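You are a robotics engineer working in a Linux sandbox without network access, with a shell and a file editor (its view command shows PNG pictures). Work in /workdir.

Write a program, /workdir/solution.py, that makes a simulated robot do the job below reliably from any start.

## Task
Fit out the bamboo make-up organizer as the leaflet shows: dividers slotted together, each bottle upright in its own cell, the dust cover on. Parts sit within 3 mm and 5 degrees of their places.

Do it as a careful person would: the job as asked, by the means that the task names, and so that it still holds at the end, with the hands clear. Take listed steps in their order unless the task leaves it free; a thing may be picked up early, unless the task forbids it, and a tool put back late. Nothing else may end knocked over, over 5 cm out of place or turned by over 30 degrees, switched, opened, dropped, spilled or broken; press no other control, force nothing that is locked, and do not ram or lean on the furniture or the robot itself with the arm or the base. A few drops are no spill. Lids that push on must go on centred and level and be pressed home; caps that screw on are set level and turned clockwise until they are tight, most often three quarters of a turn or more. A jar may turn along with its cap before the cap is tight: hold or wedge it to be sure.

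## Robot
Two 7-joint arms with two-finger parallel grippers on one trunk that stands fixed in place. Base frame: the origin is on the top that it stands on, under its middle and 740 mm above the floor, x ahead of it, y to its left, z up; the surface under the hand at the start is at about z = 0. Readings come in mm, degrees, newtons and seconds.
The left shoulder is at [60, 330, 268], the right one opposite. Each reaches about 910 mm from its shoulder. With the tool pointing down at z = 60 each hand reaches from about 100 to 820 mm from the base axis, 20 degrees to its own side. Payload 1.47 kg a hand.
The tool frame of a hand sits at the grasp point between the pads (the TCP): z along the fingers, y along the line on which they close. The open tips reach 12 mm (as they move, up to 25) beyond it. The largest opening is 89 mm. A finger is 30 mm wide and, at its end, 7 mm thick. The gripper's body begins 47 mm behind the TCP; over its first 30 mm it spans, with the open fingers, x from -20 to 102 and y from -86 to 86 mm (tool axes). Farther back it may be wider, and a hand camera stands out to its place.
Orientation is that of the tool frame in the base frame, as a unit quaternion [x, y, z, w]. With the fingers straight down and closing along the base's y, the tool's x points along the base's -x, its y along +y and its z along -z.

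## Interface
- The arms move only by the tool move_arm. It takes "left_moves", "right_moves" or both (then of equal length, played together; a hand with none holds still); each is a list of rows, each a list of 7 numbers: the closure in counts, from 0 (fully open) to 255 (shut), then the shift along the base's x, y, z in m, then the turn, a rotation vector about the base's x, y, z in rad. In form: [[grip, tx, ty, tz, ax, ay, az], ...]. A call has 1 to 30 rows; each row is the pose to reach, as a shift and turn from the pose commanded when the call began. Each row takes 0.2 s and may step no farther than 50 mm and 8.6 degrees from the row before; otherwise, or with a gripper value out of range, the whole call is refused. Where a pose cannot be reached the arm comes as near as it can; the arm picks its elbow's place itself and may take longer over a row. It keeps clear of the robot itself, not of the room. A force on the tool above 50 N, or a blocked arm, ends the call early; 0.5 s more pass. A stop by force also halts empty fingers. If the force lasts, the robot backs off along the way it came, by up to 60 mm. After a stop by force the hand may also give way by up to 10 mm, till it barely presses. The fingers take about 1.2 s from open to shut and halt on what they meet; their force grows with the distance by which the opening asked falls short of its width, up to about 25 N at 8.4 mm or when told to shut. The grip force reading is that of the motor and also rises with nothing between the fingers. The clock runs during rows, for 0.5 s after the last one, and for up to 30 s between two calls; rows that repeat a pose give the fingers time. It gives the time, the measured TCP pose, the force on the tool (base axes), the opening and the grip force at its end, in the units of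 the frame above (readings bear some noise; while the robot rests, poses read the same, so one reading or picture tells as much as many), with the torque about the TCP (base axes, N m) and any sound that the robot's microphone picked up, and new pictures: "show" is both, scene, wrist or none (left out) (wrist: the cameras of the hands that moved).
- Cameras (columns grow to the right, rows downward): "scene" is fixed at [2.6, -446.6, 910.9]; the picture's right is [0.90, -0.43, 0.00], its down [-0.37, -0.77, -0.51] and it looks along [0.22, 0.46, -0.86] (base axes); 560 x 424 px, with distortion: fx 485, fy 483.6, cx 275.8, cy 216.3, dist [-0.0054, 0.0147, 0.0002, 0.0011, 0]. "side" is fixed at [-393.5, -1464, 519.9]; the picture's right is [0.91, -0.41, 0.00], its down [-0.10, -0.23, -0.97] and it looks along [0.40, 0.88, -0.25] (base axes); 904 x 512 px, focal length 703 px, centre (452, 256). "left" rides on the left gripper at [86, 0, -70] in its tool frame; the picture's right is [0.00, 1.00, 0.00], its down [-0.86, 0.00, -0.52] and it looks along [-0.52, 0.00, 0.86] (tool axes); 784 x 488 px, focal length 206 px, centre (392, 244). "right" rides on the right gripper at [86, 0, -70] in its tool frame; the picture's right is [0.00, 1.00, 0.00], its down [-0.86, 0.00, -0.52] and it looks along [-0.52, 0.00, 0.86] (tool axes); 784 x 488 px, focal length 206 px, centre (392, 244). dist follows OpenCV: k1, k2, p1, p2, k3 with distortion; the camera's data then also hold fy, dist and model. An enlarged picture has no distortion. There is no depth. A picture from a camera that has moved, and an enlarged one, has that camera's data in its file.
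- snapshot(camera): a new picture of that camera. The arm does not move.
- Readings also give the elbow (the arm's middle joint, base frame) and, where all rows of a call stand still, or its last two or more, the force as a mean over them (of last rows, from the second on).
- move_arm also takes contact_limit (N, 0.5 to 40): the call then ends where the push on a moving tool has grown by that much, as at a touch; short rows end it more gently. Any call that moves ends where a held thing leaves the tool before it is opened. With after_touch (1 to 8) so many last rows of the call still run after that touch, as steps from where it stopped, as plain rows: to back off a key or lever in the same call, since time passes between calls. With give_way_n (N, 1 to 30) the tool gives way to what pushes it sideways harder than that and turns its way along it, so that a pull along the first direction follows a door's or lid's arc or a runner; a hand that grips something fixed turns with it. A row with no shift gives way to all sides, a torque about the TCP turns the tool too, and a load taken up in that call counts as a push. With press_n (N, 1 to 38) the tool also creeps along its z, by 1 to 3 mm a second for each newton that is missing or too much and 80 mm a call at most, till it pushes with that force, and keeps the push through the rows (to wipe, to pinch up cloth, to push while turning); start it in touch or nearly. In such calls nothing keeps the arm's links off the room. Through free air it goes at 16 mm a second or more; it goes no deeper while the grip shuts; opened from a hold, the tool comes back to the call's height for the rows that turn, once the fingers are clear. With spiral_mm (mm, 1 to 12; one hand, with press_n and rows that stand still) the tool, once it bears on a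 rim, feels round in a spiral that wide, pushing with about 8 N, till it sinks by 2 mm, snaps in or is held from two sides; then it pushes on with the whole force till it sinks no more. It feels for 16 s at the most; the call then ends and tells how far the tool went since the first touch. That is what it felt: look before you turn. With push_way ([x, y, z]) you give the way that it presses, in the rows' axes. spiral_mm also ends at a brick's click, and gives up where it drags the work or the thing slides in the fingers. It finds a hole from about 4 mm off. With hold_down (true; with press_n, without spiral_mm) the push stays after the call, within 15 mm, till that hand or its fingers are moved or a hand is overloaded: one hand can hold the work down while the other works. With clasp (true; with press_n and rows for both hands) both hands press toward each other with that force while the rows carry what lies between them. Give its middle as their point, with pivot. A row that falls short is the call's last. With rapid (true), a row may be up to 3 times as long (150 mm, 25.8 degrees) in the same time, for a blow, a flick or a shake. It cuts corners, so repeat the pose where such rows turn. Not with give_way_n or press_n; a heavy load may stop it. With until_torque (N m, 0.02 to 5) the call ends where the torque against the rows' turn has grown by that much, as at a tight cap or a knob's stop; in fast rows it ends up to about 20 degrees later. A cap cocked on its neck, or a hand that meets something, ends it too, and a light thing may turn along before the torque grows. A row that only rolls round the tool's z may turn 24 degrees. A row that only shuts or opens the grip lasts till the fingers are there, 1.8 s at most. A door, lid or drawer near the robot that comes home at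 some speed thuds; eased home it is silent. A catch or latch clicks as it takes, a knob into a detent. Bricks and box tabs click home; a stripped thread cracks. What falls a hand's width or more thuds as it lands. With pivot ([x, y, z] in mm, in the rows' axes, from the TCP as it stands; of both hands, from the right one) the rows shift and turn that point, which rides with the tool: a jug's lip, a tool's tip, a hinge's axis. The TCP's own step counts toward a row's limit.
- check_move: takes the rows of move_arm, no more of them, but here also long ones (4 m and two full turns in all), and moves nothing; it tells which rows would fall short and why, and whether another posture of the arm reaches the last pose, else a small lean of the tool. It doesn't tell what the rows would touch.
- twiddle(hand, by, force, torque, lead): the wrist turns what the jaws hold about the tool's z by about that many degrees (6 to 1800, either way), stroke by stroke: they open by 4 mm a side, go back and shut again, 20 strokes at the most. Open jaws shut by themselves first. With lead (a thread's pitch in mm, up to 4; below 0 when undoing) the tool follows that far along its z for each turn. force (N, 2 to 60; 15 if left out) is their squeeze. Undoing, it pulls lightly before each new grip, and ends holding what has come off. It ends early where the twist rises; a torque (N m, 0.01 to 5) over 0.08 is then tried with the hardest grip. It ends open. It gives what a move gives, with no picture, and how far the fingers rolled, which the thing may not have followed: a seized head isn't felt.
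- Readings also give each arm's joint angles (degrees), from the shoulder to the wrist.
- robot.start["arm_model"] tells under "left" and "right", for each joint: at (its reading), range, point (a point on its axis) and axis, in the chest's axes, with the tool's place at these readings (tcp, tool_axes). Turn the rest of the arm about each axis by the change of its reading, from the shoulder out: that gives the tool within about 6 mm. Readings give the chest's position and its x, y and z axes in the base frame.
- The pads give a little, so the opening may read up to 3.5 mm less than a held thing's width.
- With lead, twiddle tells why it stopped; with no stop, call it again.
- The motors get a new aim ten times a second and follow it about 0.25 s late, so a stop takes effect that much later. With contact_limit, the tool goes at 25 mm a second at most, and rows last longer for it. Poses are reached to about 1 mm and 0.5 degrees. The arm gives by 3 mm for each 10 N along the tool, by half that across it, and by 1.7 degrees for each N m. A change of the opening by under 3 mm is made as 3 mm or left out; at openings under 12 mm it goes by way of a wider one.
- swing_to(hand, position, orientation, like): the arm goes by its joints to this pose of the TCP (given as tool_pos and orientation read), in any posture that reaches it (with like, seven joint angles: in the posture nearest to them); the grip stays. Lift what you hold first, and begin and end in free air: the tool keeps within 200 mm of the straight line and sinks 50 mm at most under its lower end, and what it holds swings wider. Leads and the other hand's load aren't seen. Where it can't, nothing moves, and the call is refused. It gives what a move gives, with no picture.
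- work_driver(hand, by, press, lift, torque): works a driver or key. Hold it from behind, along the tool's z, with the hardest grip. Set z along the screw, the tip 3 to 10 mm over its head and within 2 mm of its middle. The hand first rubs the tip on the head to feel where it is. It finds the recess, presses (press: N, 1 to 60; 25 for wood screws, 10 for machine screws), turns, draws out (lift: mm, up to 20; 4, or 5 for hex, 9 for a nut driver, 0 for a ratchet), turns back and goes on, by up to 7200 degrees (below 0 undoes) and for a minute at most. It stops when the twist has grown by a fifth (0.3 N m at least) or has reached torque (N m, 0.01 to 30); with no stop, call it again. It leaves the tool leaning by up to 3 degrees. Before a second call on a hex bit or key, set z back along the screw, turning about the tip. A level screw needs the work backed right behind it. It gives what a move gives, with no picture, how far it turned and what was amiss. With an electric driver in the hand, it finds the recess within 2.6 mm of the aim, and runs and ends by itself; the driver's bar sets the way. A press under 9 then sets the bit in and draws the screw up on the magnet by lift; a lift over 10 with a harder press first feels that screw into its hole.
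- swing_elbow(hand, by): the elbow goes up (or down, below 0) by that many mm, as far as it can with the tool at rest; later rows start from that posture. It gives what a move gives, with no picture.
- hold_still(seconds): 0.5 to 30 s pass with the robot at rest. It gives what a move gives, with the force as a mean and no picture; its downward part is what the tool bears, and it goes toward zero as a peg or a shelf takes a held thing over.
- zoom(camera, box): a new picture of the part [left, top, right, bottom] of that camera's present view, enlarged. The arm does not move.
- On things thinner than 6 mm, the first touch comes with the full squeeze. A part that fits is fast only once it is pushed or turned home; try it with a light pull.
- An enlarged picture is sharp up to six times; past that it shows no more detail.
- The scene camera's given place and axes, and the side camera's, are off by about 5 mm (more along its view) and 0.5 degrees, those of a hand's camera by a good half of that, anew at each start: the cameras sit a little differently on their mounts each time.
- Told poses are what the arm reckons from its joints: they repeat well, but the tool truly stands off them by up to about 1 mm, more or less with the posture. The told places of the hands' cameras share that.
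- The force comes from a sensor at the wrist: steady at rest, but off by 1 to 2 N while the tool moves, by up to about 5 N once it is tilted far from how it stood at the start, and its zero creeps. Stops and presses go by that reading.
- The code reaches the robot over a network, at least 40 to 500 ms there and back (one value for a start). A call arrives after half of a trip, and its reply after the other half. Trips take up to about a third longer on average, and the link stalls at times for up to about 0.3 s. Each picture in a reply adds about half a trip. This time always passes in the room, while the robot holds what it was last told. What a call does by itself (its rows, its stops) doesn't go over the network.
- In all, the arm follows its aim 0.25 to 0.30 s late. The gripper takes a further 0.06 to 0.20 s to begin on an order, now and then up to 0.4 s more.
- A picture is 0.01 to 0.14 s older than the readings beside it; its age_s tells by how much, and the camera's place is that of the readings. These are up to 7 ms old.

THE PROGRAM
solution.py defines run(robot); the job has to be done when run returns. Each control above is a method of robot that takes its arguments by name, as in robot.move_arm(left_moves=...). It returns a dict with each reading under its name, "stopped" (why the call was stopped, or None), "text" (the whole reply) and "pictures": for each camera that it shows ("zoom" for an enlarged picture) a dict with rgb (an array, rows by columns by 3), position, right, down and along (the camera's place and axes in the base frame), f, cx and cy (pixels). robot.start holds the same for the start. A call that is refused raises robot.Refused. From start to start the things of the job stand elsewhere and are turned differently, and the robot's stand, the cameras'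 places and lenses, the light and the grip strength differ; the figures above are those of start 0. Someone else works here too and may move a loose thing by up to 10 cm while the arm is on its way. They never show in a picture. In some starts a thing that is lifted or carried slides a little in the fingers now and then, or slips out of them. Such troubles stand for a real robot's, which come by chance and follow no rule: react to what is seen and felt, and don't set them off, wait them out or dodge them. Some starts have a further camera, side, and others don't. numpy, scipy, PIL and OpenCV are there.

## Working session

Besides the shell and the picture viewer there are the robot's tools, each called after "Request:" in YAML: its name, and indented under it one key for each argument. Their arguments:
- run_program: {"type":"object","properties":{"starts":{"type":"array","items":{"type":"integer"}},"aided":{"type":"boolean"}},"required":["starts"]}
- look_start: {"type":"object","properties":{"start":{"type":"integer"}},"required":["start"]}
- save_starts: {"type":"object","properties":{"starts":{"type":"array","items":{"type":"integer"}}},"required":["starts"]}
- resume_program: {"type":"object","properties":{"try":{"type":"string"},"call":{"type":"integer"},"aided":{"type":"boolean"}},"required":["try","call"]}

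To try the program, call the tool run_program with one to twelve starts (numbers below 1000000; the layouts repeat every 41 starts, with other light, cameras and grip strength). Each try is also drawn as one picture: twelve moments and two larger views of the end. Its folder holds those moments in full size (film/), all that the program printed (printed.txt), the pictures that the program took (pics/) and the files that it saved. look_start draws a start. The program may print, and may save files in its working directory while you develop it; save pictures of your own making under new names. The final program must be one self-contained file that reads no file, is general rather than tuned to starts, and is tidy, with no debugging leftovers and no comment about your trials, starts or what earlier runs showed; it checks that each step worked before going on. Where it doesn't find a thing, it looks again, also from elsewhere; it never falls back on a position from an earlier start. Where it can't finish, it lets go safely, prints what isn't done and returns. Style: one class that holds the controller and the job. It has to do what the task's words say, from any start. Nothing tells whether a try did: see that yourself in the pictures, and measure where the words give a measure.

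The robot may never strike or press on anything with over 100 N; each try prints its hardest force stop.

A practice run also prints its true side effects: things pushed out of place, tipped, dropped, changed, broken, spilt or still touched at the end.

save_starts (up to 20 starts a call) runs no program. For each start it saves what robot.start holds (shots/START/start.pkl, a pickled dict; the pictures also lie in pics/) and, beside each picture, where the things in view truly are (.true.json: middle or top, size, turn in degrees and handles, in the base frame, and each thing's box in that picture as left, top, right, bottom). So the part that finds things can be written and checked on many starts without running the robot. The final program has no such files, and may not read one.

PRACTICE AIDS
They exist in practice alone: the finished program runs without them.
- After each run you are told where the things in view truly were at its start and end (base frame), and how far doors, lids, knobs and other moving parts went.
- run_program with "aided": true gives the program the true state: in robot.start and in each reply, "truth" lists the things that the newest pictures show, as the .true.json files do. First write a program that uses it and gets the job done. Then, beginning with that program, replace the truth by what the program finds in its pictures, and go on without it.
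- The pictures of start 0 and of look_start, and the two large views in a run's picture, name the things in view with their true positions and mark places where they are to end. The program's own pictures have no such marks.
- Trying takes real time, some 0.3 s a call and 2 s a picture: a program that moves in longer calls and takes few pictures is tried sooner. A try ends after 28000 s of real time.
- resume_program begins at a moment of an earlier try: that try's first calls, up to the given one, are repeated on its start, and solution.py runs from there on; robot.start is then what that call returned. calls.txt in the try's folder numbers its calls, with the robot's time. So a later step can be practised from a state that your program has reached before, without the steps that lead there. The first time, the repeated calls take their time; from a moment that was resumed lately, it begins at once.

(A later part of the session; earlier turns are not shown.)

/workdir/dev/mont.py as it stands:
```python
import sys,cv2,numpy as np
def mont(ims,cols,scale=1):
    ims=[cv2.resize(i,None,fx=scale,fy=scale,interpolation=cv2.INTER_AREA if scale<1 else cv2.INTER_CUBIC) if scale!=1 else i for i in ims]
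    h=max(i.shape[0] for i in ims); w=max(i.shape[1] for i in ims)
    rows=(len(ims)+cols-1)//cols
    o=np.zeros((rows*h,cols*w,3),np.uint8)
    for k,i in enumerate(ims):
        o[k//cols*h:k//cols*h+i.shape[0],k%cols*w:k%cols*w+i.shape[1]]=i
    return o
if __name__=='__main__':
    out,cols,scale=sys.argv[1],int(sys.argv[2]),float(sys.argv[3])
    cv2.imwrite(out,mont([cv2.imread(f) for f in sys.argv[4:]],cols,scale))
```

```bash
cd /workdir && cut -c1-230 runs/018_start42/log.txt | head -60; echo ------; cut -c1-230 runs/018_start65/log.txt | head -50
```

```text
[   6|c3|v1]   check: right (row 19: the arm would meet the robot's body; short by 8.0 mm and 143.0 degrees; another posture of
[   6|c5|v1]   check: right (row 20: joint 7 at its end (1 is at the shoulder); short by 19.0 mm and 161.0 degrees; another pos
[   7|c7|v1]   check: right (row 18: the arm would meet the robot's body; short by 8.0 mm and 139.0 degrees; another posture of
[   7|c9|v1]   check: right (row 19: joint 7 at its end (1 is at the shoulder); short by 18.0 mm and 164.0 degrees; another pos
[   8|c11|v1]   check: right (row 18: joint 7 at its end (1 is at the shoulder); short by 17.0 mm and 166.0 degrees; another pos
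[   8|c12|v1]   check: right (row 17: the arm would meet the robot's body; short by 7.0 mm and 131.0 degrees; another posture of
[   8|c13|v1]   check: right (row 17: joint 7 at its end (1 is at the shoulder); short by 17.0 mm and 171.0 degrees; another pos
[  10|c15|v1]   check: right (row 21: the arm would meet the robot's body; short by 7.0 mm and 138.0 degrees; another posture of
[  10|c17|v1]   check: right (row 20: the arm would meet the robot's body; short by 15.0 mm and 137.0 degrees; another posture o
[  11|c19|v1]   check: right (row 23: the arm would meet the robot's body; short by 9.0 mm and 115.0 degrees; another posture of
[  13|c23|v1]   check: left (row 24: the arm would meet the robot's body; short by 2.0 mm and 85.0 degrees; another posture of t
[  14|c27|v1]   check: right (row 19: the arm would meet the robot's body; short by 8.0 mm and 143.0 degrees; another posture of
[  14|c29|v1]   check: right (row 20: joint 7 at its end (1 is at the shoulder); short by 19.0 mm and 161.0 degrees; another pos
[  16|c31|v1]   check: right (row 18: the arm would meet the robot's body; short by 8.0 mm and 139.0 degrees; another posture of
[  16|c33|v1]   check: right (row 19: joint 7 at its end (1 is at the shoulder); short by 18.0 mm and 164.0 degrees; another pos
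[  17|c35|v1]   check: right (row 18: joint 7 at its end (1 is at the shoulder); short by 17.0 mm and 166.0 degrees; another pos
[  17|c36|v1]   check: right (row 17: the arm would meet the robot's body; short by 7.0 mm and 131.0 degrees; another posture of
[  17|c37|v1]   check: right (row 17: joint 7 at its end (1 is at the shoulder); short by 18.0 mm and 172.0 degrees; another pos
[  18|c39|v1]   check: right (row 21: the arm would meet the robot's body; short by 7.0 mm and 138.0 degrees; another posture of
[  18|c41|v1]   check: right (row 20: the arm would meet the robot's body; short by 15.0 mm and 137.0 degrees; another posture o
[  20|c43|v1]   check: right (row 23: the arm would meet the robot's body; short by 9.0 mm and 115.0 degrees; another posture of
[  21|c47|v1]   check: left (row 20: the arm would meet the robot's body; short by 2.0 mm and 58.0 degrees; another posture of t
[  22|c51|v1]   check: right (row 19: the arm would meet the robot's body; short by 8.0 mm and 143.0 degrees; another posture of
[  22|c53|v1]   check: right (row 20: joint 7 at its end (1 is at the shoulder); short by 19.0 mm and 161.0 degrees; another pos
[  24|c55|v1]   check: right (row 18: the arm would meet the robot's body; short by 8.0 mm and 139.0 degrees; another posture of
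[  24|c57|v1]   check: right (row 19: joint 7 at its end (1 is at the shoulder); short by 18.0 mm and 164.0 degrees; another pos
[  25|c59|v1]   check: right (row 18: joint 7 at its end (1 is at the shoulder); short by 17.0 mm and 166.0 degrees; another pos
[  25|c60|v1]   check: right (row 17: the arm would meet the robot's body; short by 7.0 mm and 131.0 degrees; another posture of
[  25|c61|v1]   check: right (row 17: joint 7 at its end (1 is at the shoulder); short by 17.0 mm and 171.0 degrees; another pos
[  27|c63|v1]   check: right (row 21: the arm would meet the robot's body; short by 7.0 mm and 138.0 degrees; another posture of
[  27|c65|v1]   check: right (row 20: the arm would meet the robot's body; short by 15.0 mm and 137.0 degrees; another posture o
[  28|c67|v1]   check: right (row 23: the arm would meet the robot's body; short by 9.0 mm and 115.0 degrees; another posture of
[  33|c74|v2]   check: right (row 19: the arm would meet the robot's body; short by 8.0 mm and 143.0 degrees; another posture of
[  33|c76|v2]   check: right (row 20: joint 7 at its end (1 is at the shoulder); short by 19.0 mm and 161.0 degrees; another pos
[  35|c78|v2]   check: right (row 18: the arm would meet the robot's body; short by 8.0 mm and 139.0 degrees; another posture of
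[  35|c80|v2]   check: right (row 19: joint 7 at its end (1 is at the shoulder); short by 18.0 mm and 164.0 degrees; another pos
[  36|c82|v2]   check: right (row 18: joint 7 at its end (1 is at the shoulder); short by 17.0 mm and 166.0 degrees; another pos
[  36|c83|v2]   check: right (row 17: the arm would meet the robot's body; short by 7.0 mm and 131.0 degrees; another posture of
[  36|c84|v2]   check: right (row 17: joint 7 at its end (1 is at the shoulder); short by 17.0 mm and 171.0 degrees; another pos
[  38|c86|v2]   check: right (row 21: the arm would meet the robot's body; short by 7.0 mm and 138.0 degrees; another posture of
[  38|c88|v2]   check: right (row 20: the arm would meet the robot's body; short by 15.0 mm and 137.0 degrees; another posture o
[  39|c90|v2]   check: right (row 23: the arm would meet the robot's body; short by 9.0 mm and 115.0 degrees; another posture of
[  43|c97|v3]   check: left (row 23: the arm would meet the robot's body; short by 8.0 mm and 109.0 degrees; another posture of 
[  43|c98|v3]   check: left (row 22: the arm would meet the robot's body; short by 7.0 mm and 107.0 degrees; another posture of 
[  44|c101|v3]   check: left (row 21: the arm would meet the robot's body; short by 7.0 mm and 113.0 degrees; another posture of 
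[  44|c102|v3]   check: left (row 20: the arm would meet the robot's body; short by 14.0 mm and 110.0 degrees; another posture of
[  44|c103|v3]   check: left (row 21: the arm would meet the robot's body; short by 5.0 mm and 81.0 degrees; another posture of t
[  46|c105|v3]   check: left (row 20: the arm would meet the robot's body; short by 13.0 mm and 107.0 degrees; another posture of
[  57|c110|v3]   check: right (row 25: the arm would meet the robot's body; short by 0.0 mm and 85.0 degrees; another posture of 
[  59|c114|v3]   check: right (row 20: the arm would meet the robot's body; short by 2.0 mm and 58.0 degrees; another posture of 
[  67|c123|v5] spot wood [0.75 0.15]
[  67|c124|v5]   check: right (row 24: joint 1, 7 at its end (1 is at the shoulder); short by 2.0 mm and 26.0 degrees; another po
[  88|c140|v9] calibrate right 4 2 0.98 [ 0.61  0.86  0.59 -0.03 -0.21 -0.05]
[  88|c141|v9]   check: right (row 21: joint 2, 7 at its end (1 is at the shoulder); short by 18.0 mm and 144.0 degrees; another 
[  88|c142|v9]   check: right (row 20: joint 2, 7 at its end (1 is at the shoulder); short by 19.0 mm and 135.0 degrees; another 
[  88|c143|v9]   check: right (row 21: joint 7 at its end (1 is at the shoulder); short by 8.0 mm and 147.0 degrees; another post
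[  92|c145|v9]   check: right (row 19: joint 2, 7 at its end (1 is at the shoulder); short by 16.0 mm and 149.0 degrees; another 
[  92|c146|v9]   check: right (row 20: joint 2, 7 at its end (1 is at the shoulder); short by 16.0 mm and 141.0 degrees; another 
[  92|c147|v9]   check: right (row 19: the arm would meet the robot's body; short by 15.0 mm and 144.0 degrees; another posture o
[  93|c149|v9]   check: right (row 18: joint 2, 7 at its end (1 is at the shoulder); short by 16.0 mm and 145.0 degrees; another 
------
[  12|c6|v1]   check: left (row 25: the arm would meet the robot's body; short by 0.0 mm and 85.0 degrees; another posture of t
[  14|c10|v1]   check: left (row 20: the arm would meet the robot's body; short by 3.0 mm and 57.0 degrees; another posture of t
[  14|c11|v1]   check: left (row 20: joint 1, 7 at its end (1 is at the shoulder); short by 3.0 mm and 40.0 degrees; another pos
[  14|c12|v1]   check: left (row 20: the arm would meet the robot's body; short by 5.0 mm and 75.0 degrees; another posture of t
[  24|c20|v3]   check: left (row 23: the arm would meet the robot's body; short by 8.0 mm and 109.0 degrees; another posture of 
[  24|c21|v3]   check: left (row 22: the arm would meet the robot's body; short by 7.0 mm and 107.0 degrees; another posture of 
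[  27|c24|v3]   check: left (row 21: the arm would meet the robot's body; short by 7.0 mm and 113.0 degrees; another posture of 
[  27|c25|v3]   check: left (row 20: the arm would meet the robot's body; short by 14.0 mm and 111.0 degrees; another posture of
[  27|c26|v3]   check: left (row 21: the arm would meet the robot's body; short by 5.0 mm and 83.0 degrees; another posture of t
[  29|c28|v3]   check: left (row 20: the arm would meet the robot's body; short by 13.0 mm and 107.0 degrees; another posture of
[  52|c39|v5]   check: right (row 24: the arm would meet the robot's body; short by 4.0 mm and 107.0 degrees; another posture of
[  55|c46|v5]   check: right (row 23: the arm would meet the robot's body; short by 2.0 mm and 69.0 degrees; another posture of 
[  58|c49|v5] spot wood [0.77 0.22]
[  78|c61|v9] calibrate right 4 3 0.98 [ 1.5   1.7   2.04 -0.11 -0.29  0.07]
[  78|c62|v9]   check: right (row 23: joint 2, 7 at its end (1 is at the shoulder); short by 10.0 mm and 130.0 degrees; another 
[  78|c64|v9]   check: right (row 23: joint 7 at its end (1 is at the shoulder); short by 18.0 mm and 140.0 degrees; another pos
[  84|c66|v9]   check: right (row 21: joint 2, 7 at its end (1 is at the shoulder); short by 10.0 mm and 136.0 degrees; another 
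[  84|c67|v9]   check: right (row 21: joint 7 at its end (1 is at the shoulder); short by 17.0 mm and 148.0 degrees; another pos
[  84|c68|v9]   check: right (row 21: joint 2, 7 at its end (1 is at the shoulder); short by 9.0 mm and 127.0 degrees; another p
[  86|c70|v9]   check: right (row 20: joint 2, 7 at its end (1 is at the shoulder); short by 9.0 mm and 149.0 degrees; another p
[  88|c74|v9]   check: right (row 24: joint 2, 7 at its end (1 is at the shoulder); short by 9.0 mm and 128.0 degrees; another p
[  90|c78|v9]   check: right (row 25: joint 2, 7 at its end (1 is at the shoulder); short by 7.0 mm and 113.0 degrees; another p
[  90|c79|v9]   check: right (row 26: joint 2, 7 at its end (1 is at the shoulder); short by 6.0 mm and 107.0 degrees; another p
[  90|c80|v9]   check: right (row 25: joint 2, 7 at its end (1 is at the shoulder); short by 8.0 mm and 113.0 degrees; another p
[  93|c82|v9]   check: left (row 8: joint 1, 2 at its end (1 is at the shoulder); short by 24.0 mm and 6.0 degrees; no clear pos
[  93|c83|v9]   check: left (row 12: joint 1, 2 at its end (1 is at the shoulder); short by 38.0 mm and 12.0 degrees; no clear p
[  93|c84|v9]   check: left (row 13: the arm would meet the robot's body; short by 22.0 mm and 7.0 degrees; no clear posture rea
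[  95|c86|v9]   check: right (row 23: joint 2, 7 at its end (1 is at the shoulder); short by 10.0 mm and 130.0 degrees; another 
[  95|c88|v9]   check: right (row 23: joint 7 at its end (1 is at the shoulder); short by 19.0 mm and 140.0 degrees; another pos
[  97|c90|v9]   check: right (row 21: joint 2, 7 at its end (1 is at the shoulder); short by 10.0 mm and 136.0 degrees; another 
[  97|c91|v9]   check: right (row 21: joint 7 at its end (1 is at the shoulder); short by 17.0 mm and 148.0 degrees; another pos
[  97|c92|v9]   check: right (row 21: joint 2, 7 at its end (1 is at the shoulder); short by 9.0 mm and 127.0 degrees; another p
[ 100|c94|v9]   check: right (row 20: joint 2, 7 at its end (1 is at the shoulder); short by 9.0 mm and 149.0 degrees; another p
[ 102|c98|v9]   check: right (row 24: joint 2, 7 at its end (1 is at the shoulder); short by 9.0 mm and 128.0 degrees; another p
[ 104|c102|v9]   check: right (row 25: joint 2, 7 at its end (1 is at the shoulder); short by 7.0 mm and 113.0 degrees; another p
[ 104|c103|v9]   check: right (row 26: joint 2, 7 at its end (1 is at the shoulder); short by 6.0 mm and 107.0 degrees; another p
[ 104|c104|v9]   check: right (row 25: joint 2, 7 at its end (1 is at the shoulder); short by 8.0 mm and 113.0 degrees; another p
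[ 106|c106|v9]   check: left (row 8: joint 1, 2 at its end (1 is at the shoulder); short by 19.0 mm and 4.0 degrees; no clear pos
[ 106|c107|v9]   check: left (row 12: joint 1, 2 at its end (1 is at the shoulder); short by 28.0 mm and 8.0 degrees; no clear po
[ 106|c108|v9]   check: left (row 13: the arm would meet the robot's body; short by 18.0 mm and 5.0 degrees; no clear posture rea
[ 108|c110|v9]   check: right (row 23: joint 2, 7 at its end (1 is at the shoulder); short by 10.0 mm and 130.0 degrees; another 
[ 108|c112|v9]   check: right (row 23: joint 7 at its end (1 is at the shoulder); short by 19.0 mm and 140.0 degrees; another pos
[ 111|c114|v9]   check: right (row 21: joint 2, 7 at its end (1 is at the shoulder); short by 10.0 mm and 136.0 degrees; another 
[ 111|c115|v9]   check: right (row 21: joint 7 at its end (1 is at the shoulder); short by 17.0 mm and 148.0 degrees; another pos
[ 111|c116|v9]   check: right (row 21: joint 2, 7 at its end (1 is at the shoulder); short by 9.0 mm and 127.0 degrees; another p
[ 113|c118|v9]   check: right (row 20: joint 2, 7 at its end (1 is at the shoulder); short by 9.0 mm and 149.0 degrees; another p
[ 115|c122|v9]   check: right (row 24: joint 2, 7 at its end (1 is at the shoulder); short by 9.0 mm and 128.0 degrees; another p
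[ 117|c126|v9]   check: right (row 25: joint 2, 7 at its end (1 is at the shoulder); short by 7.0 mm and 113.0 degrees; another p
[ 117|c127|v9]   check: right (row 26: joint 2, 7 at its end (1 is at the shoulder); short by 6.0 mm and 107.0 degrees; another p
[ 117|c128|v9]   check: right (row 25: joint 2, 7 at its end (1 is at the shoulder); short by 8.0 mm and 113.0 degrees; another p
```

```bash
cd /workdir && cat dev/load.py dev/show.py; ls runs/018_start42 | head -20; head -5 runs/018_start42/calls.txt
```

```text
import glob,pickle,numpy as np,cv2,sys
from types import SimpleNamespace as Record
def source(): return '\n'.join(open(f).read() for f in sorted(glob.glob('/workdir/dev/src/*.py')))
def module():
    import types
    m=types.ModuleType('sol'); open('/tmp/sol_cat.py','w').write(source()); exec(compile(source(),'/tmp/sol_cat.py','exec'),m.__dict__); return m
TRUTH=pickle.load(open('/workdir/dev/truth.pkl','rb'))
SURVEY=(12,26,36,11,23,4,20,34,6,25)
np.set_printoptions(precision=2,suppress=True,linewidth=160)
def mkview(S,v,mounts,reading=None,hand=None):
    from scipy.spatial.transform import Rotation as R
    r=reading or v['reading']; h=hand or v['cam']
    told=S.frame(v['position'],R.from_matrix(np.array([v['right'],v['down'],v['along']]).T).as_matrix())
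    tool=S.frame(r[h+'_tool_pos'],R.from_quat(r[h+'_orientation']).as_matrix())
    return Record(rgb=v['rgb'],told=told,mount=mounts[h],focal=v['f'],centre=np.array([v['cx'],v['cy']])-.5,tool=tool,opening=r[h+'_opening'],cache={},hand=h,tag=v.get('tag'))
def newmounts(): return {h:Record(pose=np.eye(4)) for h in('left','right')}
def overlay(S,view,bodies,others=(),scale=1,col=(0,255,0),im=None):
    if im is None:
        im=view.rgb[...,::-1].copy(); m=S.uncovered(view)<.5; im[m]=im[m]*.7+(0,0,60)
        im=cv2.resize(im,None,fx=scale,fy=scale,interpolation=cv2.INTER_CUBIC)
    for b in bodies:
        P=S.outline(view,b,[o for o in others if o is not b])[0]; uv,d=S.project(view,P)
        for u in ((uv+.5)*scale).astype(int):
            if 0<=u[0]<im.shape[1] and 0<=u[1]<im.shape[0]: im[u[1],u[0]]=col
    return im
def true_of(s,word): return [t for t in TRUTH[s] if word in t['name']]
"""show.py run views... : overlays of logged views"""
import sys; sys.path.insert(0,'/workdir/dev')
from load import *
from mont import mont
S=module()
def load_run(run):
    L=pickle.load(open(f'/workdir/runs/{run}/log.pkl','rb')); V=[]
    for d in L:
        v=Record(**d); v.rgb=cv2.imdecode(d['rgb'],1); v.mount=Record(pose=d['mount']); v.cache={}; V.append(v)
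    return V
PARTS={p.name:p for p in S.OrganizerJob.list_parts()}
def bodies(v): return {n:Record(name=n,shape=S.TRAY if n=='tray' else PARTS[n].shape,pose=p.copy()) for n,p in v.poses.items()}
if __name__=='__main__':
    V=load_run(sys.argv[1]); ims=[]; raw='raw' in sys.argv
    for i in [int(a) for a in sys.argv[2:] if a!='raw']:
        v=V[i]; B=list(bodies(v).values())
        im=v.rgb[...,::-1].copy() if raw else overlay(S,v,B,B); cv2.putText(im,'%d %s'%(i,v.hand),(5,20),0,.6,(0,0,255),2); ims.append(im)
    n=len(ims); cv2.imwrite('/tmp/m.png',mont(ims,min(n,2 if n<=4 else 3),1 if n<=4 else .75))
calls.txt
film
film.png
log.pkl
log.txt
pics
printed.txt
solution.py
1 4.0 s move_arm
2 5.6 s move_arm
3 5.8 s check_move
4 5.9 s check_move
5 6.0 s check_move
```

```bash
cd /workdir && python3 -c "
import pickle,numpy as np,glob
np.set_printoptions(precision=1,suppress=True,linewidth=160)
s=pickle.load(open('shots/0/start.pkl','rb'))
m=s['arm_model']
print(m.keys())
for h in ('left','right'):
    print(h, {k:v for k,v in m[h].items() if k!='joints'} if isinstance(m[h],dict) else '')
    for j in m[h]['joints']: print('  ',j)
for i in range(0,12):
    s=pickle.load(open(f'shots/{i}/start.pkl','rb'))
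    print(i,np.array(s['left_joint angles']),np.array(s['right_joint angles']),np.array(s['right_tool_pos']), np.array(s['chest position']))
print([k for k in s])
"; grep -h "grip " runs/015_start0/log.txt runs/018_start58/log.txt | cut -c1-120
```

```text
dict_keys(['left', 'right'])
left {'at': [37.32, -14.49, -0.22, 114.03, 0.0, 80.54, -142.87], 'range': [[-175.0, 175.0], [-116.0, 118.0], [-175.0, 175.0], [-3.0, 181.0], [-175.0, 175.0], [-95.0, 178.0], [-175.0, 175.0]], 'point': [[60.0, 330.0, 0.0], [60.0, 330.0, 0.0], [1.7, 374.5, 283.7], [42.2, 343.8, 296.9], [321.8, 132.2, 316.5], [321.8, 132.2, 316.5], [382.3, 86.4, 219.4]], 'axis': [[0.0, 0.0, -1.0], [0.6063, 0.7952, 0.0], [0.199, -0.1517, -0.9682], [0.6034, 0.7974, -0.0009], [-0.7863, 0.5952, 0.1657], [0.6034, 0.7974, -0.001], [0.0017, -0.0001, 1.0]], 'slides': [False, False, False, False, False, False, False], 'tcp': [382.0, 86.4, 69.6], 'tool_axes': [[-1.0, -0.0003, 0.0017], [-0.0003, 1.0, 0.0], [-0.0017, 0.0001, -1.0]]}
[ 344|c667|v14] grip 4.70 [-48. -28.  48. 172.  38.  34.  57.]
[ 407|c720|v21] grip 4.70 [-27. -35.  25. 181.  25.  35.  67.]
[ 472|c775|v28] grip 4.70 [-38.  -6.  28. 158.   7.  27.  77.]
[ 540|c829|v35] grip 4.70 [-36. -14.  28. 166.  15.  27.  71.]
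[ 618|c897|v42] grip 18.70 [ 99. -81. -57. 181. -58.  80.  38.]
[ 656|c928|v49] grip 18.70 [167. -60. -94. 125. -66.  70.  37.]
[ 695|c963|v57] grip 18.70 [147. -50. -83. 148. -61.  60.  84.]
[ 734|c995|v64] grip 15.60 [ 172.  -68. -102.   94.  -68.   78.   68.]
[ 794|c1041|v71] grip 15.60 [ 26.  41.  48. 100. -36.  55.  60.]
[ 833|c1073|v78] grip 16.10 [  9.  33.  51. 113. -34.  50.  -4.]
[ 886|c1112|v85] grip 20.00 [ -3. -11.  11. 157.   3.  34.  11.]
[ 931|c1147|v92] grip 20.00 [  1. -25.  12. 169.   9.  36.   3.]
[ 990|c1186|v99] grip 20.00 [ 24.  29.  56. 121. -33.  47.  28.]
[1036|c1224|v107] grip 23.90 [-38.  16.  25. 118. -10.  48.  45.]Traceback (most recent call last):
  File "<string>", line 9, in <module>
    for j in m[h]['joints']: print('  ',j)
             ~~~~^^^^^^^^^^
KeyError: 'joints'
grep: runs/015_start0/log.txt: No such file or directory
```

```bash
cd /workdir && python3 -c "
import pickle,numpy as np,glob
np.set_printoptions(precision=1,suppress=True,linewidth=160)
s=pickle.load(open('shots/0/start.pkl','rb'))
m=s['arm_model']
print(m['right'])
for i in range(0,40,2):
    s=pickle.load(open(f'shots/{i}/start.pkl','rb'))
    print(i,np.array(s['left_joint angles']),np.array(s['right_joint angles']),np.array(s['right_tool_pos']), np.array(s['chest position']), s['arm_model']['left']['point'][0])
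print([k for k in s])
"; grep -h -v "check:" runs/018_start58/log.txt | cut -c1-200 | head -40
```

```text
{'at': [83.43, -51.05, -52.74, 129.11, -38.26, 88.27, -134.71], 'range': [[-175.0, 175.0], [-116.0, 118.0], [-175.0, 175.0], [-3.0, 181.0], [-175.0, 175.0], [-95.0, 178.0], [-175.0, 175.0]], 'point': [[60.0, -330.0, 0.0], [60.0, -330.0, 0.0], [33.9, -556.4, 184.2], [77.7, -541.3, 208.9], [354.1, -330.5, 259.0], [354.1, -330.5, 259.0], [407.5, -276.6, 162.0]], 'axis': [[0.0, 0.0, 1.0], [-0.9934, 0.1144, 0.0], [-0.0889, -0.7726, 0.6286], [-0.5442, 0.5663, 0.619], [0.7034, 0.7101, -0.0313], [-0.7105, 0.7037, 0.0], [-0.0009, -0.0008, -1.0]], 'slides': [False, False, False, False, False, False, False], 'tcp': [407.4, -276.7, 12.2], 'tool_axes': [[-1.0, 0.0004, 0.0009], [0.0004, 1.0, -0.0008], [-0.0009, -0.0008, -1.0]]}
0 [  37.3  -14.5   -0.2  114.     0.    80.5 -142.9] [  83.4  -51.1  -52.7  129.1  -38.3   88.3 -134.7] [ 407.4 -276.7  280.1] [  0.1  -0.  268.1] [60.0, 330.0, 0.0]
2 [-84.6 -17.9  64.3 117.4  17.   71.3 153. ] [  42.5  -13.3   -4.   117.9   -0.9   75.3 -141.2] [383.9 -77.2 307. ] [  0.1  -0.  268. ] [60.0, 330.0, 0.0]
4 [  27.5   -3.4    3.4  114.4    0.2   68.9 -149.2] [  49.5  -27.7  -41.8  129.8  -19.    72.5 -163. ] [ 434.1 -329.7  265.8] [  0.    0.2 268. ] [60.0, 330.0, 0.0]
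6 [-44.1 -18.4  18.4 130.5   6.3  67.2 150.9] [  20.2    5.    16.6  108.9   -1.6   66.3 -142.6] [461.6 -36.3 242.3] [ -0.   -0.  267.9] [60.0, 330.0, 0.0]
8 [  60.6  -22.1  -22.4  124.2   -8.5   76.5 -138.4] [  81.6  -27.2  -49.2  122.4  -20.9   77.  -139.4] [ 425.6 -181.9  290.9] [ -0.1   0.1 267.9] [60.0, 330.0, 0.0]
10 [  61.1  -22.6  -22.7  123.    -8.8   78.1 -138.3] [  71.5  -46.2  -42.8  132.4  -29.5   85.7 -138.7] [ 378.2 -266.8  293.5] [ -0.1  -0.  268. ] [60.0, 330.0, 0.0]
12 [  76.1  -49.2  -54.5  127.7  -38.    87.1 -144. ] [  72.5  -13.3  -42.8  123.1   -9.8   67.1 -145.6] [ 440.  -142.8  252. ] [ -0.1  -0.  268. ] [60.0, 330.0, 0.0]
14 [  84.6  -34.3  -49.2  120.2  -25.4   84.4 -136.3] [  45.9  -15.5   -7.9  113.6   -2.    81.8 -141.4] [380.3 -91.9 344.7] [ -0.    0.1 268. ] [60.0, 330.0, 0.0]
16 [  61.   -22.6  -22.7  122.6   -8.7   78.6 -138.4] [  73.2  -43.7  -44.1  131.7  -29.    83.6 -138.4] [ 386.1 -254.7  288.7] [ -0.    0.1 267.9] [60.0, 330.0, 0.0]
18 [  52.5  -33.1  -18.6  127.   -10.1   84.8 -142.3] [  83.3  -19.8  -51.3  122.   -16.3   71.5 -141.1] [ 436.3 -153.2  269.5] [  0.1   0.  268. ] [60.0, 330.0, 0.0]
20 [  68.4  -48.   -37.2  125.3  -26.8   95.5 -141.3] [  25.4    7.4   13.9  100.7   -1.9   72.1 -140.2] [462.9 -10.  274. ] [  0.2  -0.2 267.9] [60.0, 330.0, 0.0]
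22 [  38.1    5.1   11.9   99.4   -1.1   75.7 -129.7] [-67.7 -21.3  31.5 114.4  10.7  84.3 140.7] [ 398.4 -516.   350.5] [  0.  -0. 268.] [60.0, 330.0, 0.0]
24 [  23.9    5.2   14.   101.7   -1.3   73.2 -141.9] [-52.4 -38.8  28.  127.   17.2  88.5 149.7] [ 363.8 -390.9  343.4] [  0.1  -0.1 267.8] [60.0, 330.0, 0.0]
26 [  26.4    2.5    8.8  109.1   -0.4   68.4 -144.7] [-62.9 -26.1  39.6 131.4  17.4  70.2 147.6] [ 417.4 -439.2  255.4] [  0.   0. 268.] [60.0, 330.0, 0.0]
28 [  40.3   -9.1    0.3  113.1    0.    76.  -139.5] [  78.   -37.3  -47.1  128.1  -26.8   80.4 -137.7] [ 405.2 -223.6  287.3] [  0.1   0.  268. ] [60.0, 330.0, 0.0]
30 [  25.2   10.    16.8   91.6   -2.9   78.9 -137.6] [-67.  -24.2  37.9 130.8  15.6  69.4 142.7] [ 406.9 -480.8  255. ] [  0.2  -0.1 268.1] [60.0, 330.0, 0.0]
32 [  79.5  -53.4  -42.3  126.   -33.    97.4 -133.7] [  36.1   -8.     4.5  117.6    0.6   70.3 -139.7] [389.5 -44.1 276.9] [ -0.1  -0.1 268.1] [60.0, 330.0, 0.0]
34 [  39.4  -13.2  -13.8  123.4   -3.3   69.4 -152.6] [  60.1  -26.   -22.4  121.7   -9.7   82.7 -138.9] [ 364.4 -143.7  337.9] [  0.   -0.2 267.9] [60.0, 330.0, 0.0]
36 [  26.4    7.1   13.2   95.1   -1.7   78.  -140.2] [-59.2  -9.2  40.5 112.9   6.2  74.3 159.3] [ 486.9 -449.   297.8] [  0.   -0.  268.1] [60.0, 330.0, 0.0]
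38 [  23.     3.3   11.7  114.4   -0.8   62.3 -145. ] [  69.8  -53.7  -38.5  129.9  -30.3   96.  -138.9] [ 352.2 -300.2  330. ] [ -0.    0.1 268.1] [60.0, 330.0, 0.0]
['stopped', 'text', 'time_s', 'left_tool_pos', 'left_orientation', 'left_contact_force', 'left_moment', 'left_opening', 'left_gripper_force', 'left_joint angles', 'left_elbow', 'right_tool_pos', 'right_orientation', 'right_contact_force', 'right_moment', 'right_opening', 'right_gripper_force', 'right_joint angles', 'right_elbow', 'chest position', 'chest axes', 'pictures', 'arm_model']
[  66|c124|v5] spot wood [0.73 0.21]
[  88|c141|v9] calibrate right 4 3 0.95 [-0.32  1.83 -1.93 -0.07  0.05 -0.19]
[ 138|c262|v9] SHORT left None [-28.5  -35.63 -59.2   -3.68   1.39 -12.88] 88.90 [12.5 32.  -1.2]
[ 274|c627|v9] SHORT left None [-11.22  -2.94   0.1    3.69  -1.54   6.35] 88.90 [0.  0.2 0.3]
[ 282|c633|v10] spot wood [0.81 0.09]
[ 314|c659|v13] calibrate left 3 0 1.00 [ 0.32  0.61 -7.69 -0.27 -0.62  0.69]
[ 314|c659|v13] spot walnut [0.13 0.5 ]
[ 314|c659|v13] spot pink [0.8  0.4  0.52 0.21 0.21]
[ 314|c659|v13] spot red [0.75 0.74 0.38]
[ 314|c659|v13] spot purple [0.74 0.68 0.42]
[ 314|c659|v13] spot blue [0.55 0.37 0.3  0.24 0.22]
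[ 314|c659|v13] spot orange [0.55 0.35 0.24 0.29 0.3 ]
[ 314|c659|v13] spot green [0.61 0.42 0.36 0.19]
[ 314|c659|v13] spot cream [0.68 0.28 0.3  0.34 0.22]
[ 314|c659|v13] spot beige [0.65 0.35 0.36 0.36 0.39]
[ 314|c659|v13] spot brown [0.66 0.31 0.2  0.24 0.23]
[ 314|c659|v13] spot wood [0.56 0.41 0.56 0.3  0.32]
[ 314|c659|v13] stock {'tray': (353, 127, 103), 'long divider 1': (301, 379, -88), 'long divider 2': (261, 377, -88), 'short divider 1': (381, 381, -88), 'short divider 2': (341, 380, -88), 'cream fou
[ 314|c661|v13] plan long divider 1 left spot -0.00 tilt 0.00 rolls 80.27 50.69 room 13.00 12.50
[ 336|c664|v14] recheck long divider 1 0.68 [-0.23 -0.91  2.52]
[ 344|c667|v14] grip 4.70 [-48. -28.  48. 172.  38.  34.  57.]
[ 350|c671|v15] tray 0.80 0.96 [ 1.01 -0.68  0.08]
[ 350|c672|v16]   slid? 0.01 [ 0.61 -0.71 -0.13 -0.01 -0.67  0.91]
[ 350|c672|v16] load 0.67 [ 0.23 -0.72 -0.07 -0.02 -0.13  0.91]
[ 350|c672|v16]   true load [-0.57  0.78  0.17] yaw 0.82 tilt 0 gap 4.70
[ 355|c675|v17] tray 0.82 0.99 [-0.59  0.06 -0.02]
[ 355|c676|v18]   slid? 0.02 [ 0.34  0.39  0.14 -0.07 -1.49  0.06]
[ 355|c676|v18] load 0.68 [-0.26  0.38 -0.09 -0.1  -0.12  0.06]
[ 355|c676|v18]   true load [-1.05  0.39 -0.04] yaw 1.07 tilt 1 gap 4.70
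[ 388|c706|v18] ease True left -0.0 -0.0:-1.1,-0.9,3.4
[ 392|c709|v19] tray 0.81 0.92 [ 0.35  0.03 -0.06]
[ 392|c710|v20] seated 0.72 [ 1.61 -0.15 -1.09  0.13 -0.9   0.  ]
[ 392|c712|v20] plan long divider 2 left spot -0.00 tilt 0.00 rolls 81.52 45.80 room 13.00 13.00
[ 397|c715|v21] recheck long divider 2 0.69 [ 0.87 -0.11 -0.27]
[ 407|c720|v21] grip 4.70 [-27. -35.  25. 181.  25.  35.  67.]
[ 413|c724|v22] tray 0.77 0.99 [ 0.3   0.77 -0.  ]
[ 413|c725|v23]   slid? 0.03 [ 7.65  0.18  6.29 -0.08 -8.8  -0.24]
[ 413|c725|v23] load 0.66 [ 0.92 -0.75 -0.07 -0.07 -0.21  0.97]
[ 413|c725|v23]   true load [-1.26  0.78  0.47] yaw 1.22 tilt 0 gap 4.70
[ 418|c728|v24] tray 0.78 1.00 [-0.27 -0.03  0.  ]
```

View /workdir/runs/018_start58/film.png

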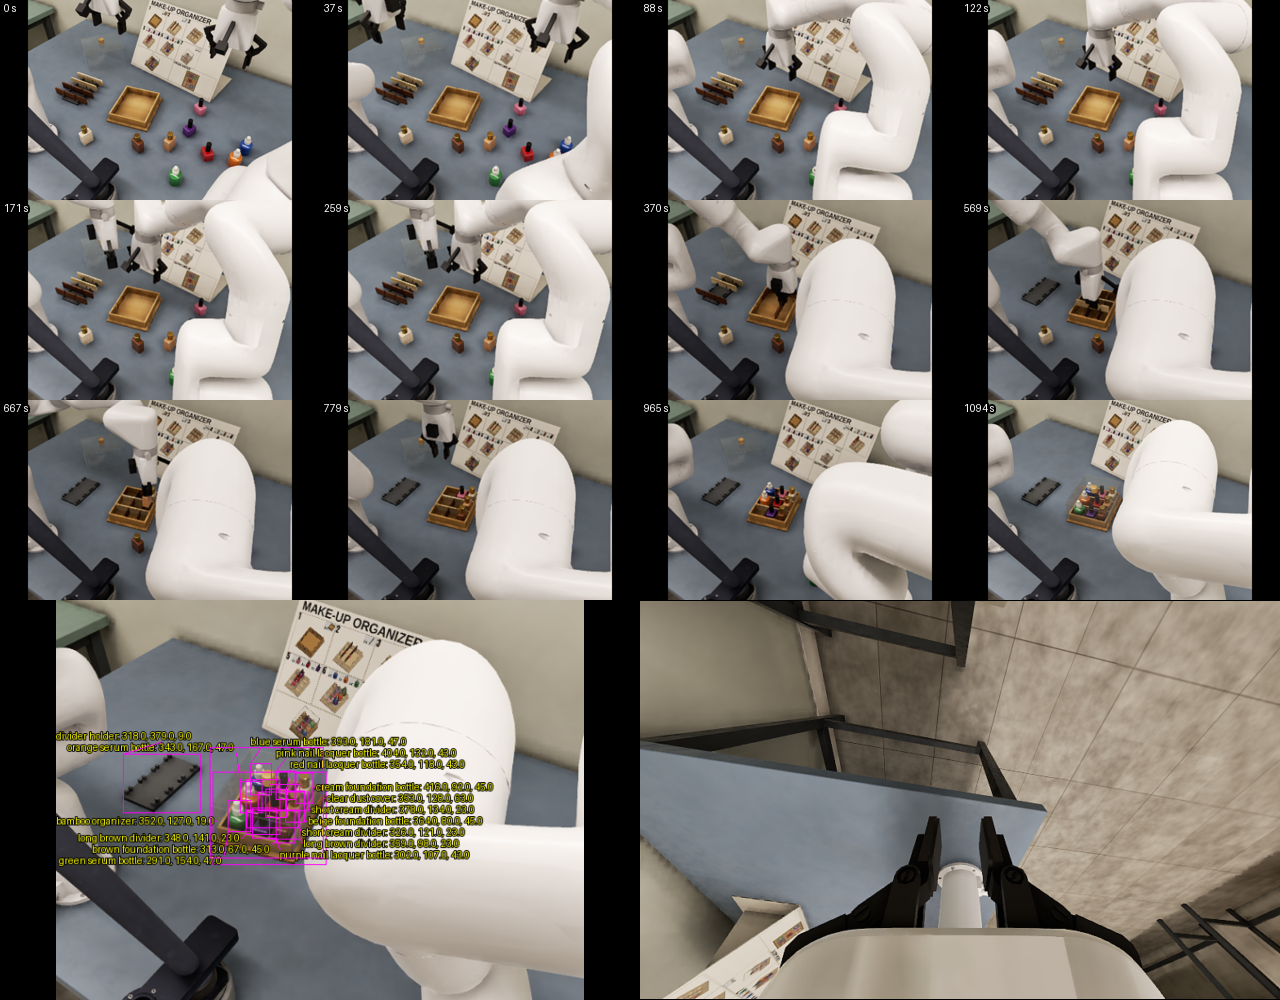

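```bash
cd /workdir && grep -v "check:\|slid?\|  true load\|\] tray" runs/018_start51/log.txt | cut -c1-260 | tail -42
```

```text
[ 358|c548|v26] recheck long divider 2 0.69 [-0.15 -0.11 -0.18]
[ 367|c551|v26] grip 4.80 [111. -69. -72. 177. -71.  70.  19.]
[ 373|c556|v28] load 0.67 [ 0.37 -0.23 -0.09 -0.03 -0.15  0.11]
[ 378|c560|v30] load 0.68 [-0.13 -0.19 -0.09  0.06  0.1   0.06]
[ 413|c591|v30] ease True left 0.3 0.4:0.7,-0.3,1.5 0.3:-2.5,0.7,5.0
[ 417|c595|v32] seated 0.74 [-1.24  0.27 -1.12  0.1   1.17  0.01]
[ 417|c597|v32] plan short divider 1 left spot -8.00 tilt 0.00 rolls -50.04 50.77 room 13.00 4.73
[ 421|c600|v33] recheck short divider 1 0.69 [-0.21  0.3  -0.05]
[ 429|c603|v33] grip 4.80 [107. -71. -82. 163. -77.  74.   1.]
[ 435|c608|v35] load 0.67 [ 0.08 -0.24  0.   -0.    0.    0.22]
[ 440|c612|v37] load 0.75 [ 0.56 -0.04  0.    0.15 -0.02  0.01]
[ 474|c642|v37] ease True left 0.2 0.2:-1.8,-1.2,3.0
[ 478|c646|v39] seated 0.86 [ 0.14 -0.57  1.57 -0.    0.81 -0.1 ]
[ 478|c648|v39] plan short divider 2 left spot -8.00 tilt 0.00 rolls -43.89 46.88 room 13.00 4.82
[ 483|c651|v40] recheck short divider 2 0.74 [-0.18 -0.3   0.03]
[ 496|c658|v40] grip 4.80 [106. -69. -79. 169. -75.  72.   5.]
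[ 502|c663|v42] load 0.74 [ 0.17 -0.3  -0.01  0.19 -0.11  0.19]
[ 507|c667|v44] load 0.78 [ 0.47 -0.05 -0.02  0.1  -0.16  0.04]
[ 542|c698|v44] ease True left -0.4 26.5:-0.5,-0.8,2.1 -0.4:0.6,0.2,2.0 -0.4:0.1,-1.2,5.1
[ 546|c702|v46] seated 0.94 [ 0.01 -0.21  1.04  0.17  1.06 -0.1 ]
[ 557|c708|v46] plan cream foundation right spot -0.00 tilt 0.00 rolls -1.01 -10.44 room 4.11 21.74
[ 569|c713|v47] recheck cream foundation 0.27 [-9.22  1.27  9.4 ]
[ 569|c713|v47] LOSE cream foundation [245.1 -54.   -0. ] {'name': 'cream foundation bottle', 'centre': [238.0, -60.0, 37.0], 'size': [24.0, 39.0, 74.0], 'yaw': 173.0, 'tilt': 0, 'foot_top_z': [0.0, 74.0]}
[ 571|c716|v48] spot cream [0.32 0.32 0.25 0.26 0.35]
[ 576|c719|v49] spot cream [0.54 0.3  0.48 0.38 0.44]
[ 592|c744|v49] plan cream foundation left spot -9.05 tilt 22.00 rolls 17.08 49.44 room 8.28 21.62
[ 600|c748|v50] recheck cream foundation 0.27 [7.39 1.52 0.5 ]
[ 600|c748|v50] LOSE cream foundation [604.02 113.88   0.  ] {'name': 'cream foundation bottle', 'centre': [238.0, -60.0, 37.0], 'size': [24.0, 39.0, 74.0], 'yaw': 173.0, 'tilt': 0, 'foot_top_z': [0.0, 74.0]}
[ 604|c751|v51] spot cream [0.43 0.38 0.42 0.4  0.32]
[ 608|c754|v52] spot cream [0.42 0.32 0.32 0.31 0.31]
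[ 616|c758|v53] spot cream [0.4  0.35 0.39 0.35 0.29]
[ 620|c761|v54] spot cream [0.44 0.29 0.18 0.2 ]
[ 624|c764|v55] spot cream [0.4  0.35 0.38 0.31]
[ 628|c767|v56] spot cream [0.36 0.34 0.34 0.36 0.38]
[ 632|c770|v57] spot cream [0.5  0.34 0.25 0.28 0.38]
[ 639|c775|v57] plan cream foundation right spot -0.00 tilt 0.00 rolls -3.40 -10.44 room 4.10 21.74
[ 646|c779|v58] recheck cream foundation 0.30 [ -9.8    0.26 -12.82]
[ 646|c779|v58] LOSE cream foundation [245.26 -53.76  -0.  ] {'name': 'cream foundation bottle', 'centre': [238.0, -60.0, 37.0], 'size': [24.0, 39.0, 74.0], 'yaw': 173.0, 'tilt': 0, 'foot_top_z': [0.0, 74.0]}
[ 648|c782|v59] spot cream [0.34 0.34 0.27 0.25 0.26]
[ 653|c785|v60] spot cream [0.48 0.31 0.49 0.36 0.34]
[ 679|c810|v61] spot cream [0.48 0.31 0.34 0.65 0.45]
[ 693|c815|v61] end worst 356.9 mm 84 deg; bad: 10
```

```bash
cd /workdir && for r in 57 62; do grep -v "check:" runs/018_start$r/log.txt | grep -A22 "plan dust" | cut -c1-220; echo; done; grep -v "check:" runs/018_start62/log.txt | grep -B12 -A12 -m1 "NOT PLACED" | cut -c1-220
```

```text
[1050|c1023|v106] plan dust cover left spot 0.00 tilt 0.00 rolls -20.08 9.99 room 93.00 16.60
[1055|c1026|v107] recheck dust cover 0.52 [-0.22 -0.51 -0.04]
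[1065|c1031|v107] grip 23.90 [-68.  46.  85. 124. -52.  64.  17.]
[1070|c1035|v108] tray 0.65 0.96 [ 0.03  0.23 -0.12]
[1070|c1036|v109]   slid? 0.11 [-3.4  -0.49  3.8   0.03 -2.77 -0.37]
[1070|c1036|v109] load 0.47 [-3.4  -0.49  3.8   0.03 -2.77 -0.37]
[1070|c1036|v109] LOADOFF [ 5.36  0.61 -3.13] yaw -0.05 tilt 1 gap 23.90
[1076|c1039|v110] tray 0.66 0.96 [0.01 0.2  0.04]
[1076|c1040|v111]   slid? 0.00 [-0.34  0.2  -0.07  0.08  0.67 -0.14]
[1076|c1040|v111] load 0.51 [-0.29  0.22 -0.07  0.1   0.58 -0.13]
[1076|c1040|v111] LOADOFF [ 5.18  0.52 -3.49] yaw -0.70 tilt 3 gap 23.90
[1098|c1057|v111] ease False left 26.4 26.6:0.3,0.7,2.2 26.4:0.0,0.7,5.2 26.4:0.1,0.5,5.4 26.4:0.3,0.3,3.6 26.4:0.2,0.2,2.9 26.4:-0.1,0.1,3.1
[1098|c1057|v111] NOT PLACED None
[1100|c1059|v112] tray 0.68 0.97 [ 0.31 -0.06 -0.03]
[1102|c1062|v113] tray 0.69 0.98 [-0.14 -0.15  0.  ]
[1102|c1063|v114]   slid? 0.03 [ 1.86  0.46  0.01  0.16 -2.97  0.58]
[1102|c1063|v114] load 0.42 [ 0.64  0.23  0.09  0.09 -0.81  0.32]
[1102|c1063|v114] LOADOFF [ 3.69  0.15 -3.27] yaw -0.39 tilt 0 gap 23.90
[1108|c1066|v115] tray 0.68 0.95 [-0.06 -0.02 -0.  ]
[1108|c1067|v116]   slid? 0.00 [ 0.12  0.01  0.09  0.01 -0.28 -0.31]
[1108|c1067|v116] load 0.51 [ 0.12  0.03  0.05  0.02 -0.25 -0.29]
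[1108|c1067|v116] LOADOFF [ 3.86  0.42 -3.29] yaw -0.77 tilt 1 gap 23.90
[1130|c1084|v116] ease False left 26.3 26.7:0.5,0.5,2.3 26.3:-0.7,0.3,5.7 26.3:-0.5,0.4,5.5 26.3:-0.5,0.2,5.5 26.3:-0.5,0.2,5.8 26.3:-0.2,0.5,3.2

[1106|c955|v113] plan dust cover left spot 0.00 tilt 0.00 rolls -5.79 12.27 room 93.00 16.79
[1112|c958|v114] recheck dust cover 0.54 [-0.89 -1.25  0.93]
[1126|c965|v114] grip 23.80 [-89.  55.  90. 123. -60.  72.  37.]
[1132|c969|v115] tray 0.66 0.92 [-1.44 -0.3   0.31]
[1132|c970|v116]   slid? 0.16 [-2.9   0.17  3.79  0.15 -0.58  0.27]
[1132|c970|v116] load 0.49 [-2.9   0.17  3.79  0.15 -0.58  0.27]
[1132|c970|v116] LOADOFF [ 2.44 -0.6  -2.69] yaw -1.35 tilt 0 gap 23.80
[1138|c973|v117] tray 0.65 0.82 [ 0.1   0.08 -0.02]
[1138|c974|v118]   slid? 0.01 [ 0.17  0.56 -0.54  0.26  0.25  0.86]
[1138|c974|v118] load 0.48 [ 0.12  0.41 -0.07  0.32  0.03  0.61]
[1138|c974|v118] LOADOFF [ 2.36  0.35 -3.72] yaw -0.35 tilt 1 gap 23.80
[1161|c991|v118] ease False left 27.3 28.1:0.5,-0.1,1.4 27.6:0.3,0.8,4.4 27.6:1.2,1.1,4.8 27.4:0.1,0.2,3.0 27.4:-0.4,0.0,2.7 27.4:-0.2,1.6,4.5
[1161|c991|v118] NOT PLACED None
[1163|c993|v119] tray 0.66 0.90 [-0.18 -0.23  0.05]
[1165|c996|v120] tray 0.64 0.92 [-0.13  0.22 -0.06]
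[1165|c997|v121]   slid? 0.02 [-3.56 -0.07  0.88 -0.37  5.16  0.6 ]
[1165|c997|v121] load 0.53 [-0.39 -0.06  0.08  0.09 -0.25  0.11]
[1165|c997|v121] LOADOFF [ 2.43  0.25 -3.19] yaw 0.29 tilt 0 gap 23.80
[1171|c1000|v122] tray 0.63 0.85 [0.25 0.21 0.04]
[1171|c1001|v123]   slid? 0.02 [ 0.78  0.03 -0.28 -0.02 -0.33 -0.26]
[1171|c1001|v123] load 0.49 [ 0.59  0.   -0.05  0.08 -0.23 -0.22]
[1171|c1001|v123] LOADOFF [ 2.51  0.17 -3.22] yaw -0.40 tilt 1 gap 23.80
[1193|c1017|v123] ease False left 27.8 27.7:0.4,1.2,4.6 27.7:1.0,1.1,5.1 27.6:0.4,0.0,3.2 27.6:-0.2,-0.1,2.8 27.5:-0.3,-0.1,2.7

[ 978|c859|v93]   true load [ 0.65 -0.52  0.42] yaw -56.70 tilt 1 gap 20.20
[ 993|c869|v93] ease True left -0.1 -0.1:-1.3,-0.1,3.2
[ 997|c872|v94] tray 0.74 0.93 [-0.19 -0.17 -0.07]
[ 997|c873|v95] seated 0.74 [ 0.04  0.31  0.33 -0.06  0.25  0.81]
[ 997|c875|v95] plan orange serum right spot -0.00 tilt 0.00 rolls -14.90 1.18 room 33.81 10.02
[1001|c878|v96] recheck orange serum 0.69 [ 0.43 -0.51 -0.09]
[1009|c882|v96] grip 20.20 [-39. -17. 118. 135.  23.  40.  -2.]
[1014|c886|v97] tray 0.72 0.90 [ 0.48 -0.12 -0.  ]
[1014|c887|v98]   slid? -0.00 [-2.44 -0.25  1.74  0.02  1.72 -0.34]
[1014|c887|v98] load 0.62 [-0.08 -0.63 -0.02 -0.19  0.33  1.21]
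[1014|c887|v98]   true load [ 0.39 -0.73  0.22] yaw 55.36 tilt 0 gap 20.20
[1020|c890|v99] tray 0.70 0.70 [-0.92  0.5  -0.15]
[1020|c890|v99] NOT PLACED None
[1022|c892|v100] tray 0.73 0.88 [-0.09  0.53 -0.03]
[1025|c895|v101] tray 0.70 0.89 [ 0.01 -0.06  0.02]
[1025|c896|v102]   slid? -0.00 [-1.06 -0.1   0.41 -0.28  0.86 -0.72]
[1025|c896|v102] load 0.61 [-0.15  0.2  -0.05 -0.    0.21  1.88]
[1025|c896|v102]   true load [ 1.3  -0.5  -0.13] yaw 57.16 tilt 0 gap 20.20
[1030|c899|v103] tray 0.70 0.88 [-0.09  0.13  0.02]
[1030|c900|v104]   slid? 0.02 [ 1.57  0.16 -1.39 -0.15 -0.52 -0.58]
[1030|c900|v104] load 0.59 [ 0.2   0.26 -0.04 -0.07  0.18  2.23]
[1030|c900|v104]   true load [ 1.23 -1.12 -0.69] yaw 59.32 tilt 0 gap 20.20
[1046|c910|v104] ease True left -0.4 -0.4:-0.5,0.4,2.9
[1049|c913|v105] tray 0.70 0.88 [ 0.03  0.14 -0.  ]
[1049|c914|v106] seated 0.70 [ 0.01 -0.24  0.12 -0.21  0.1  -0.37]
```

```bash
cd /workdir && python3 dev/show.py 018_start51 47 48 49 57 && cp /tmp/m.png /tmp/m1.png && python3 dev/show.py 018_start57 107 109 111 116 && cp /tmp/m.png /tmp/m2.png
```

```text
(no output)
```

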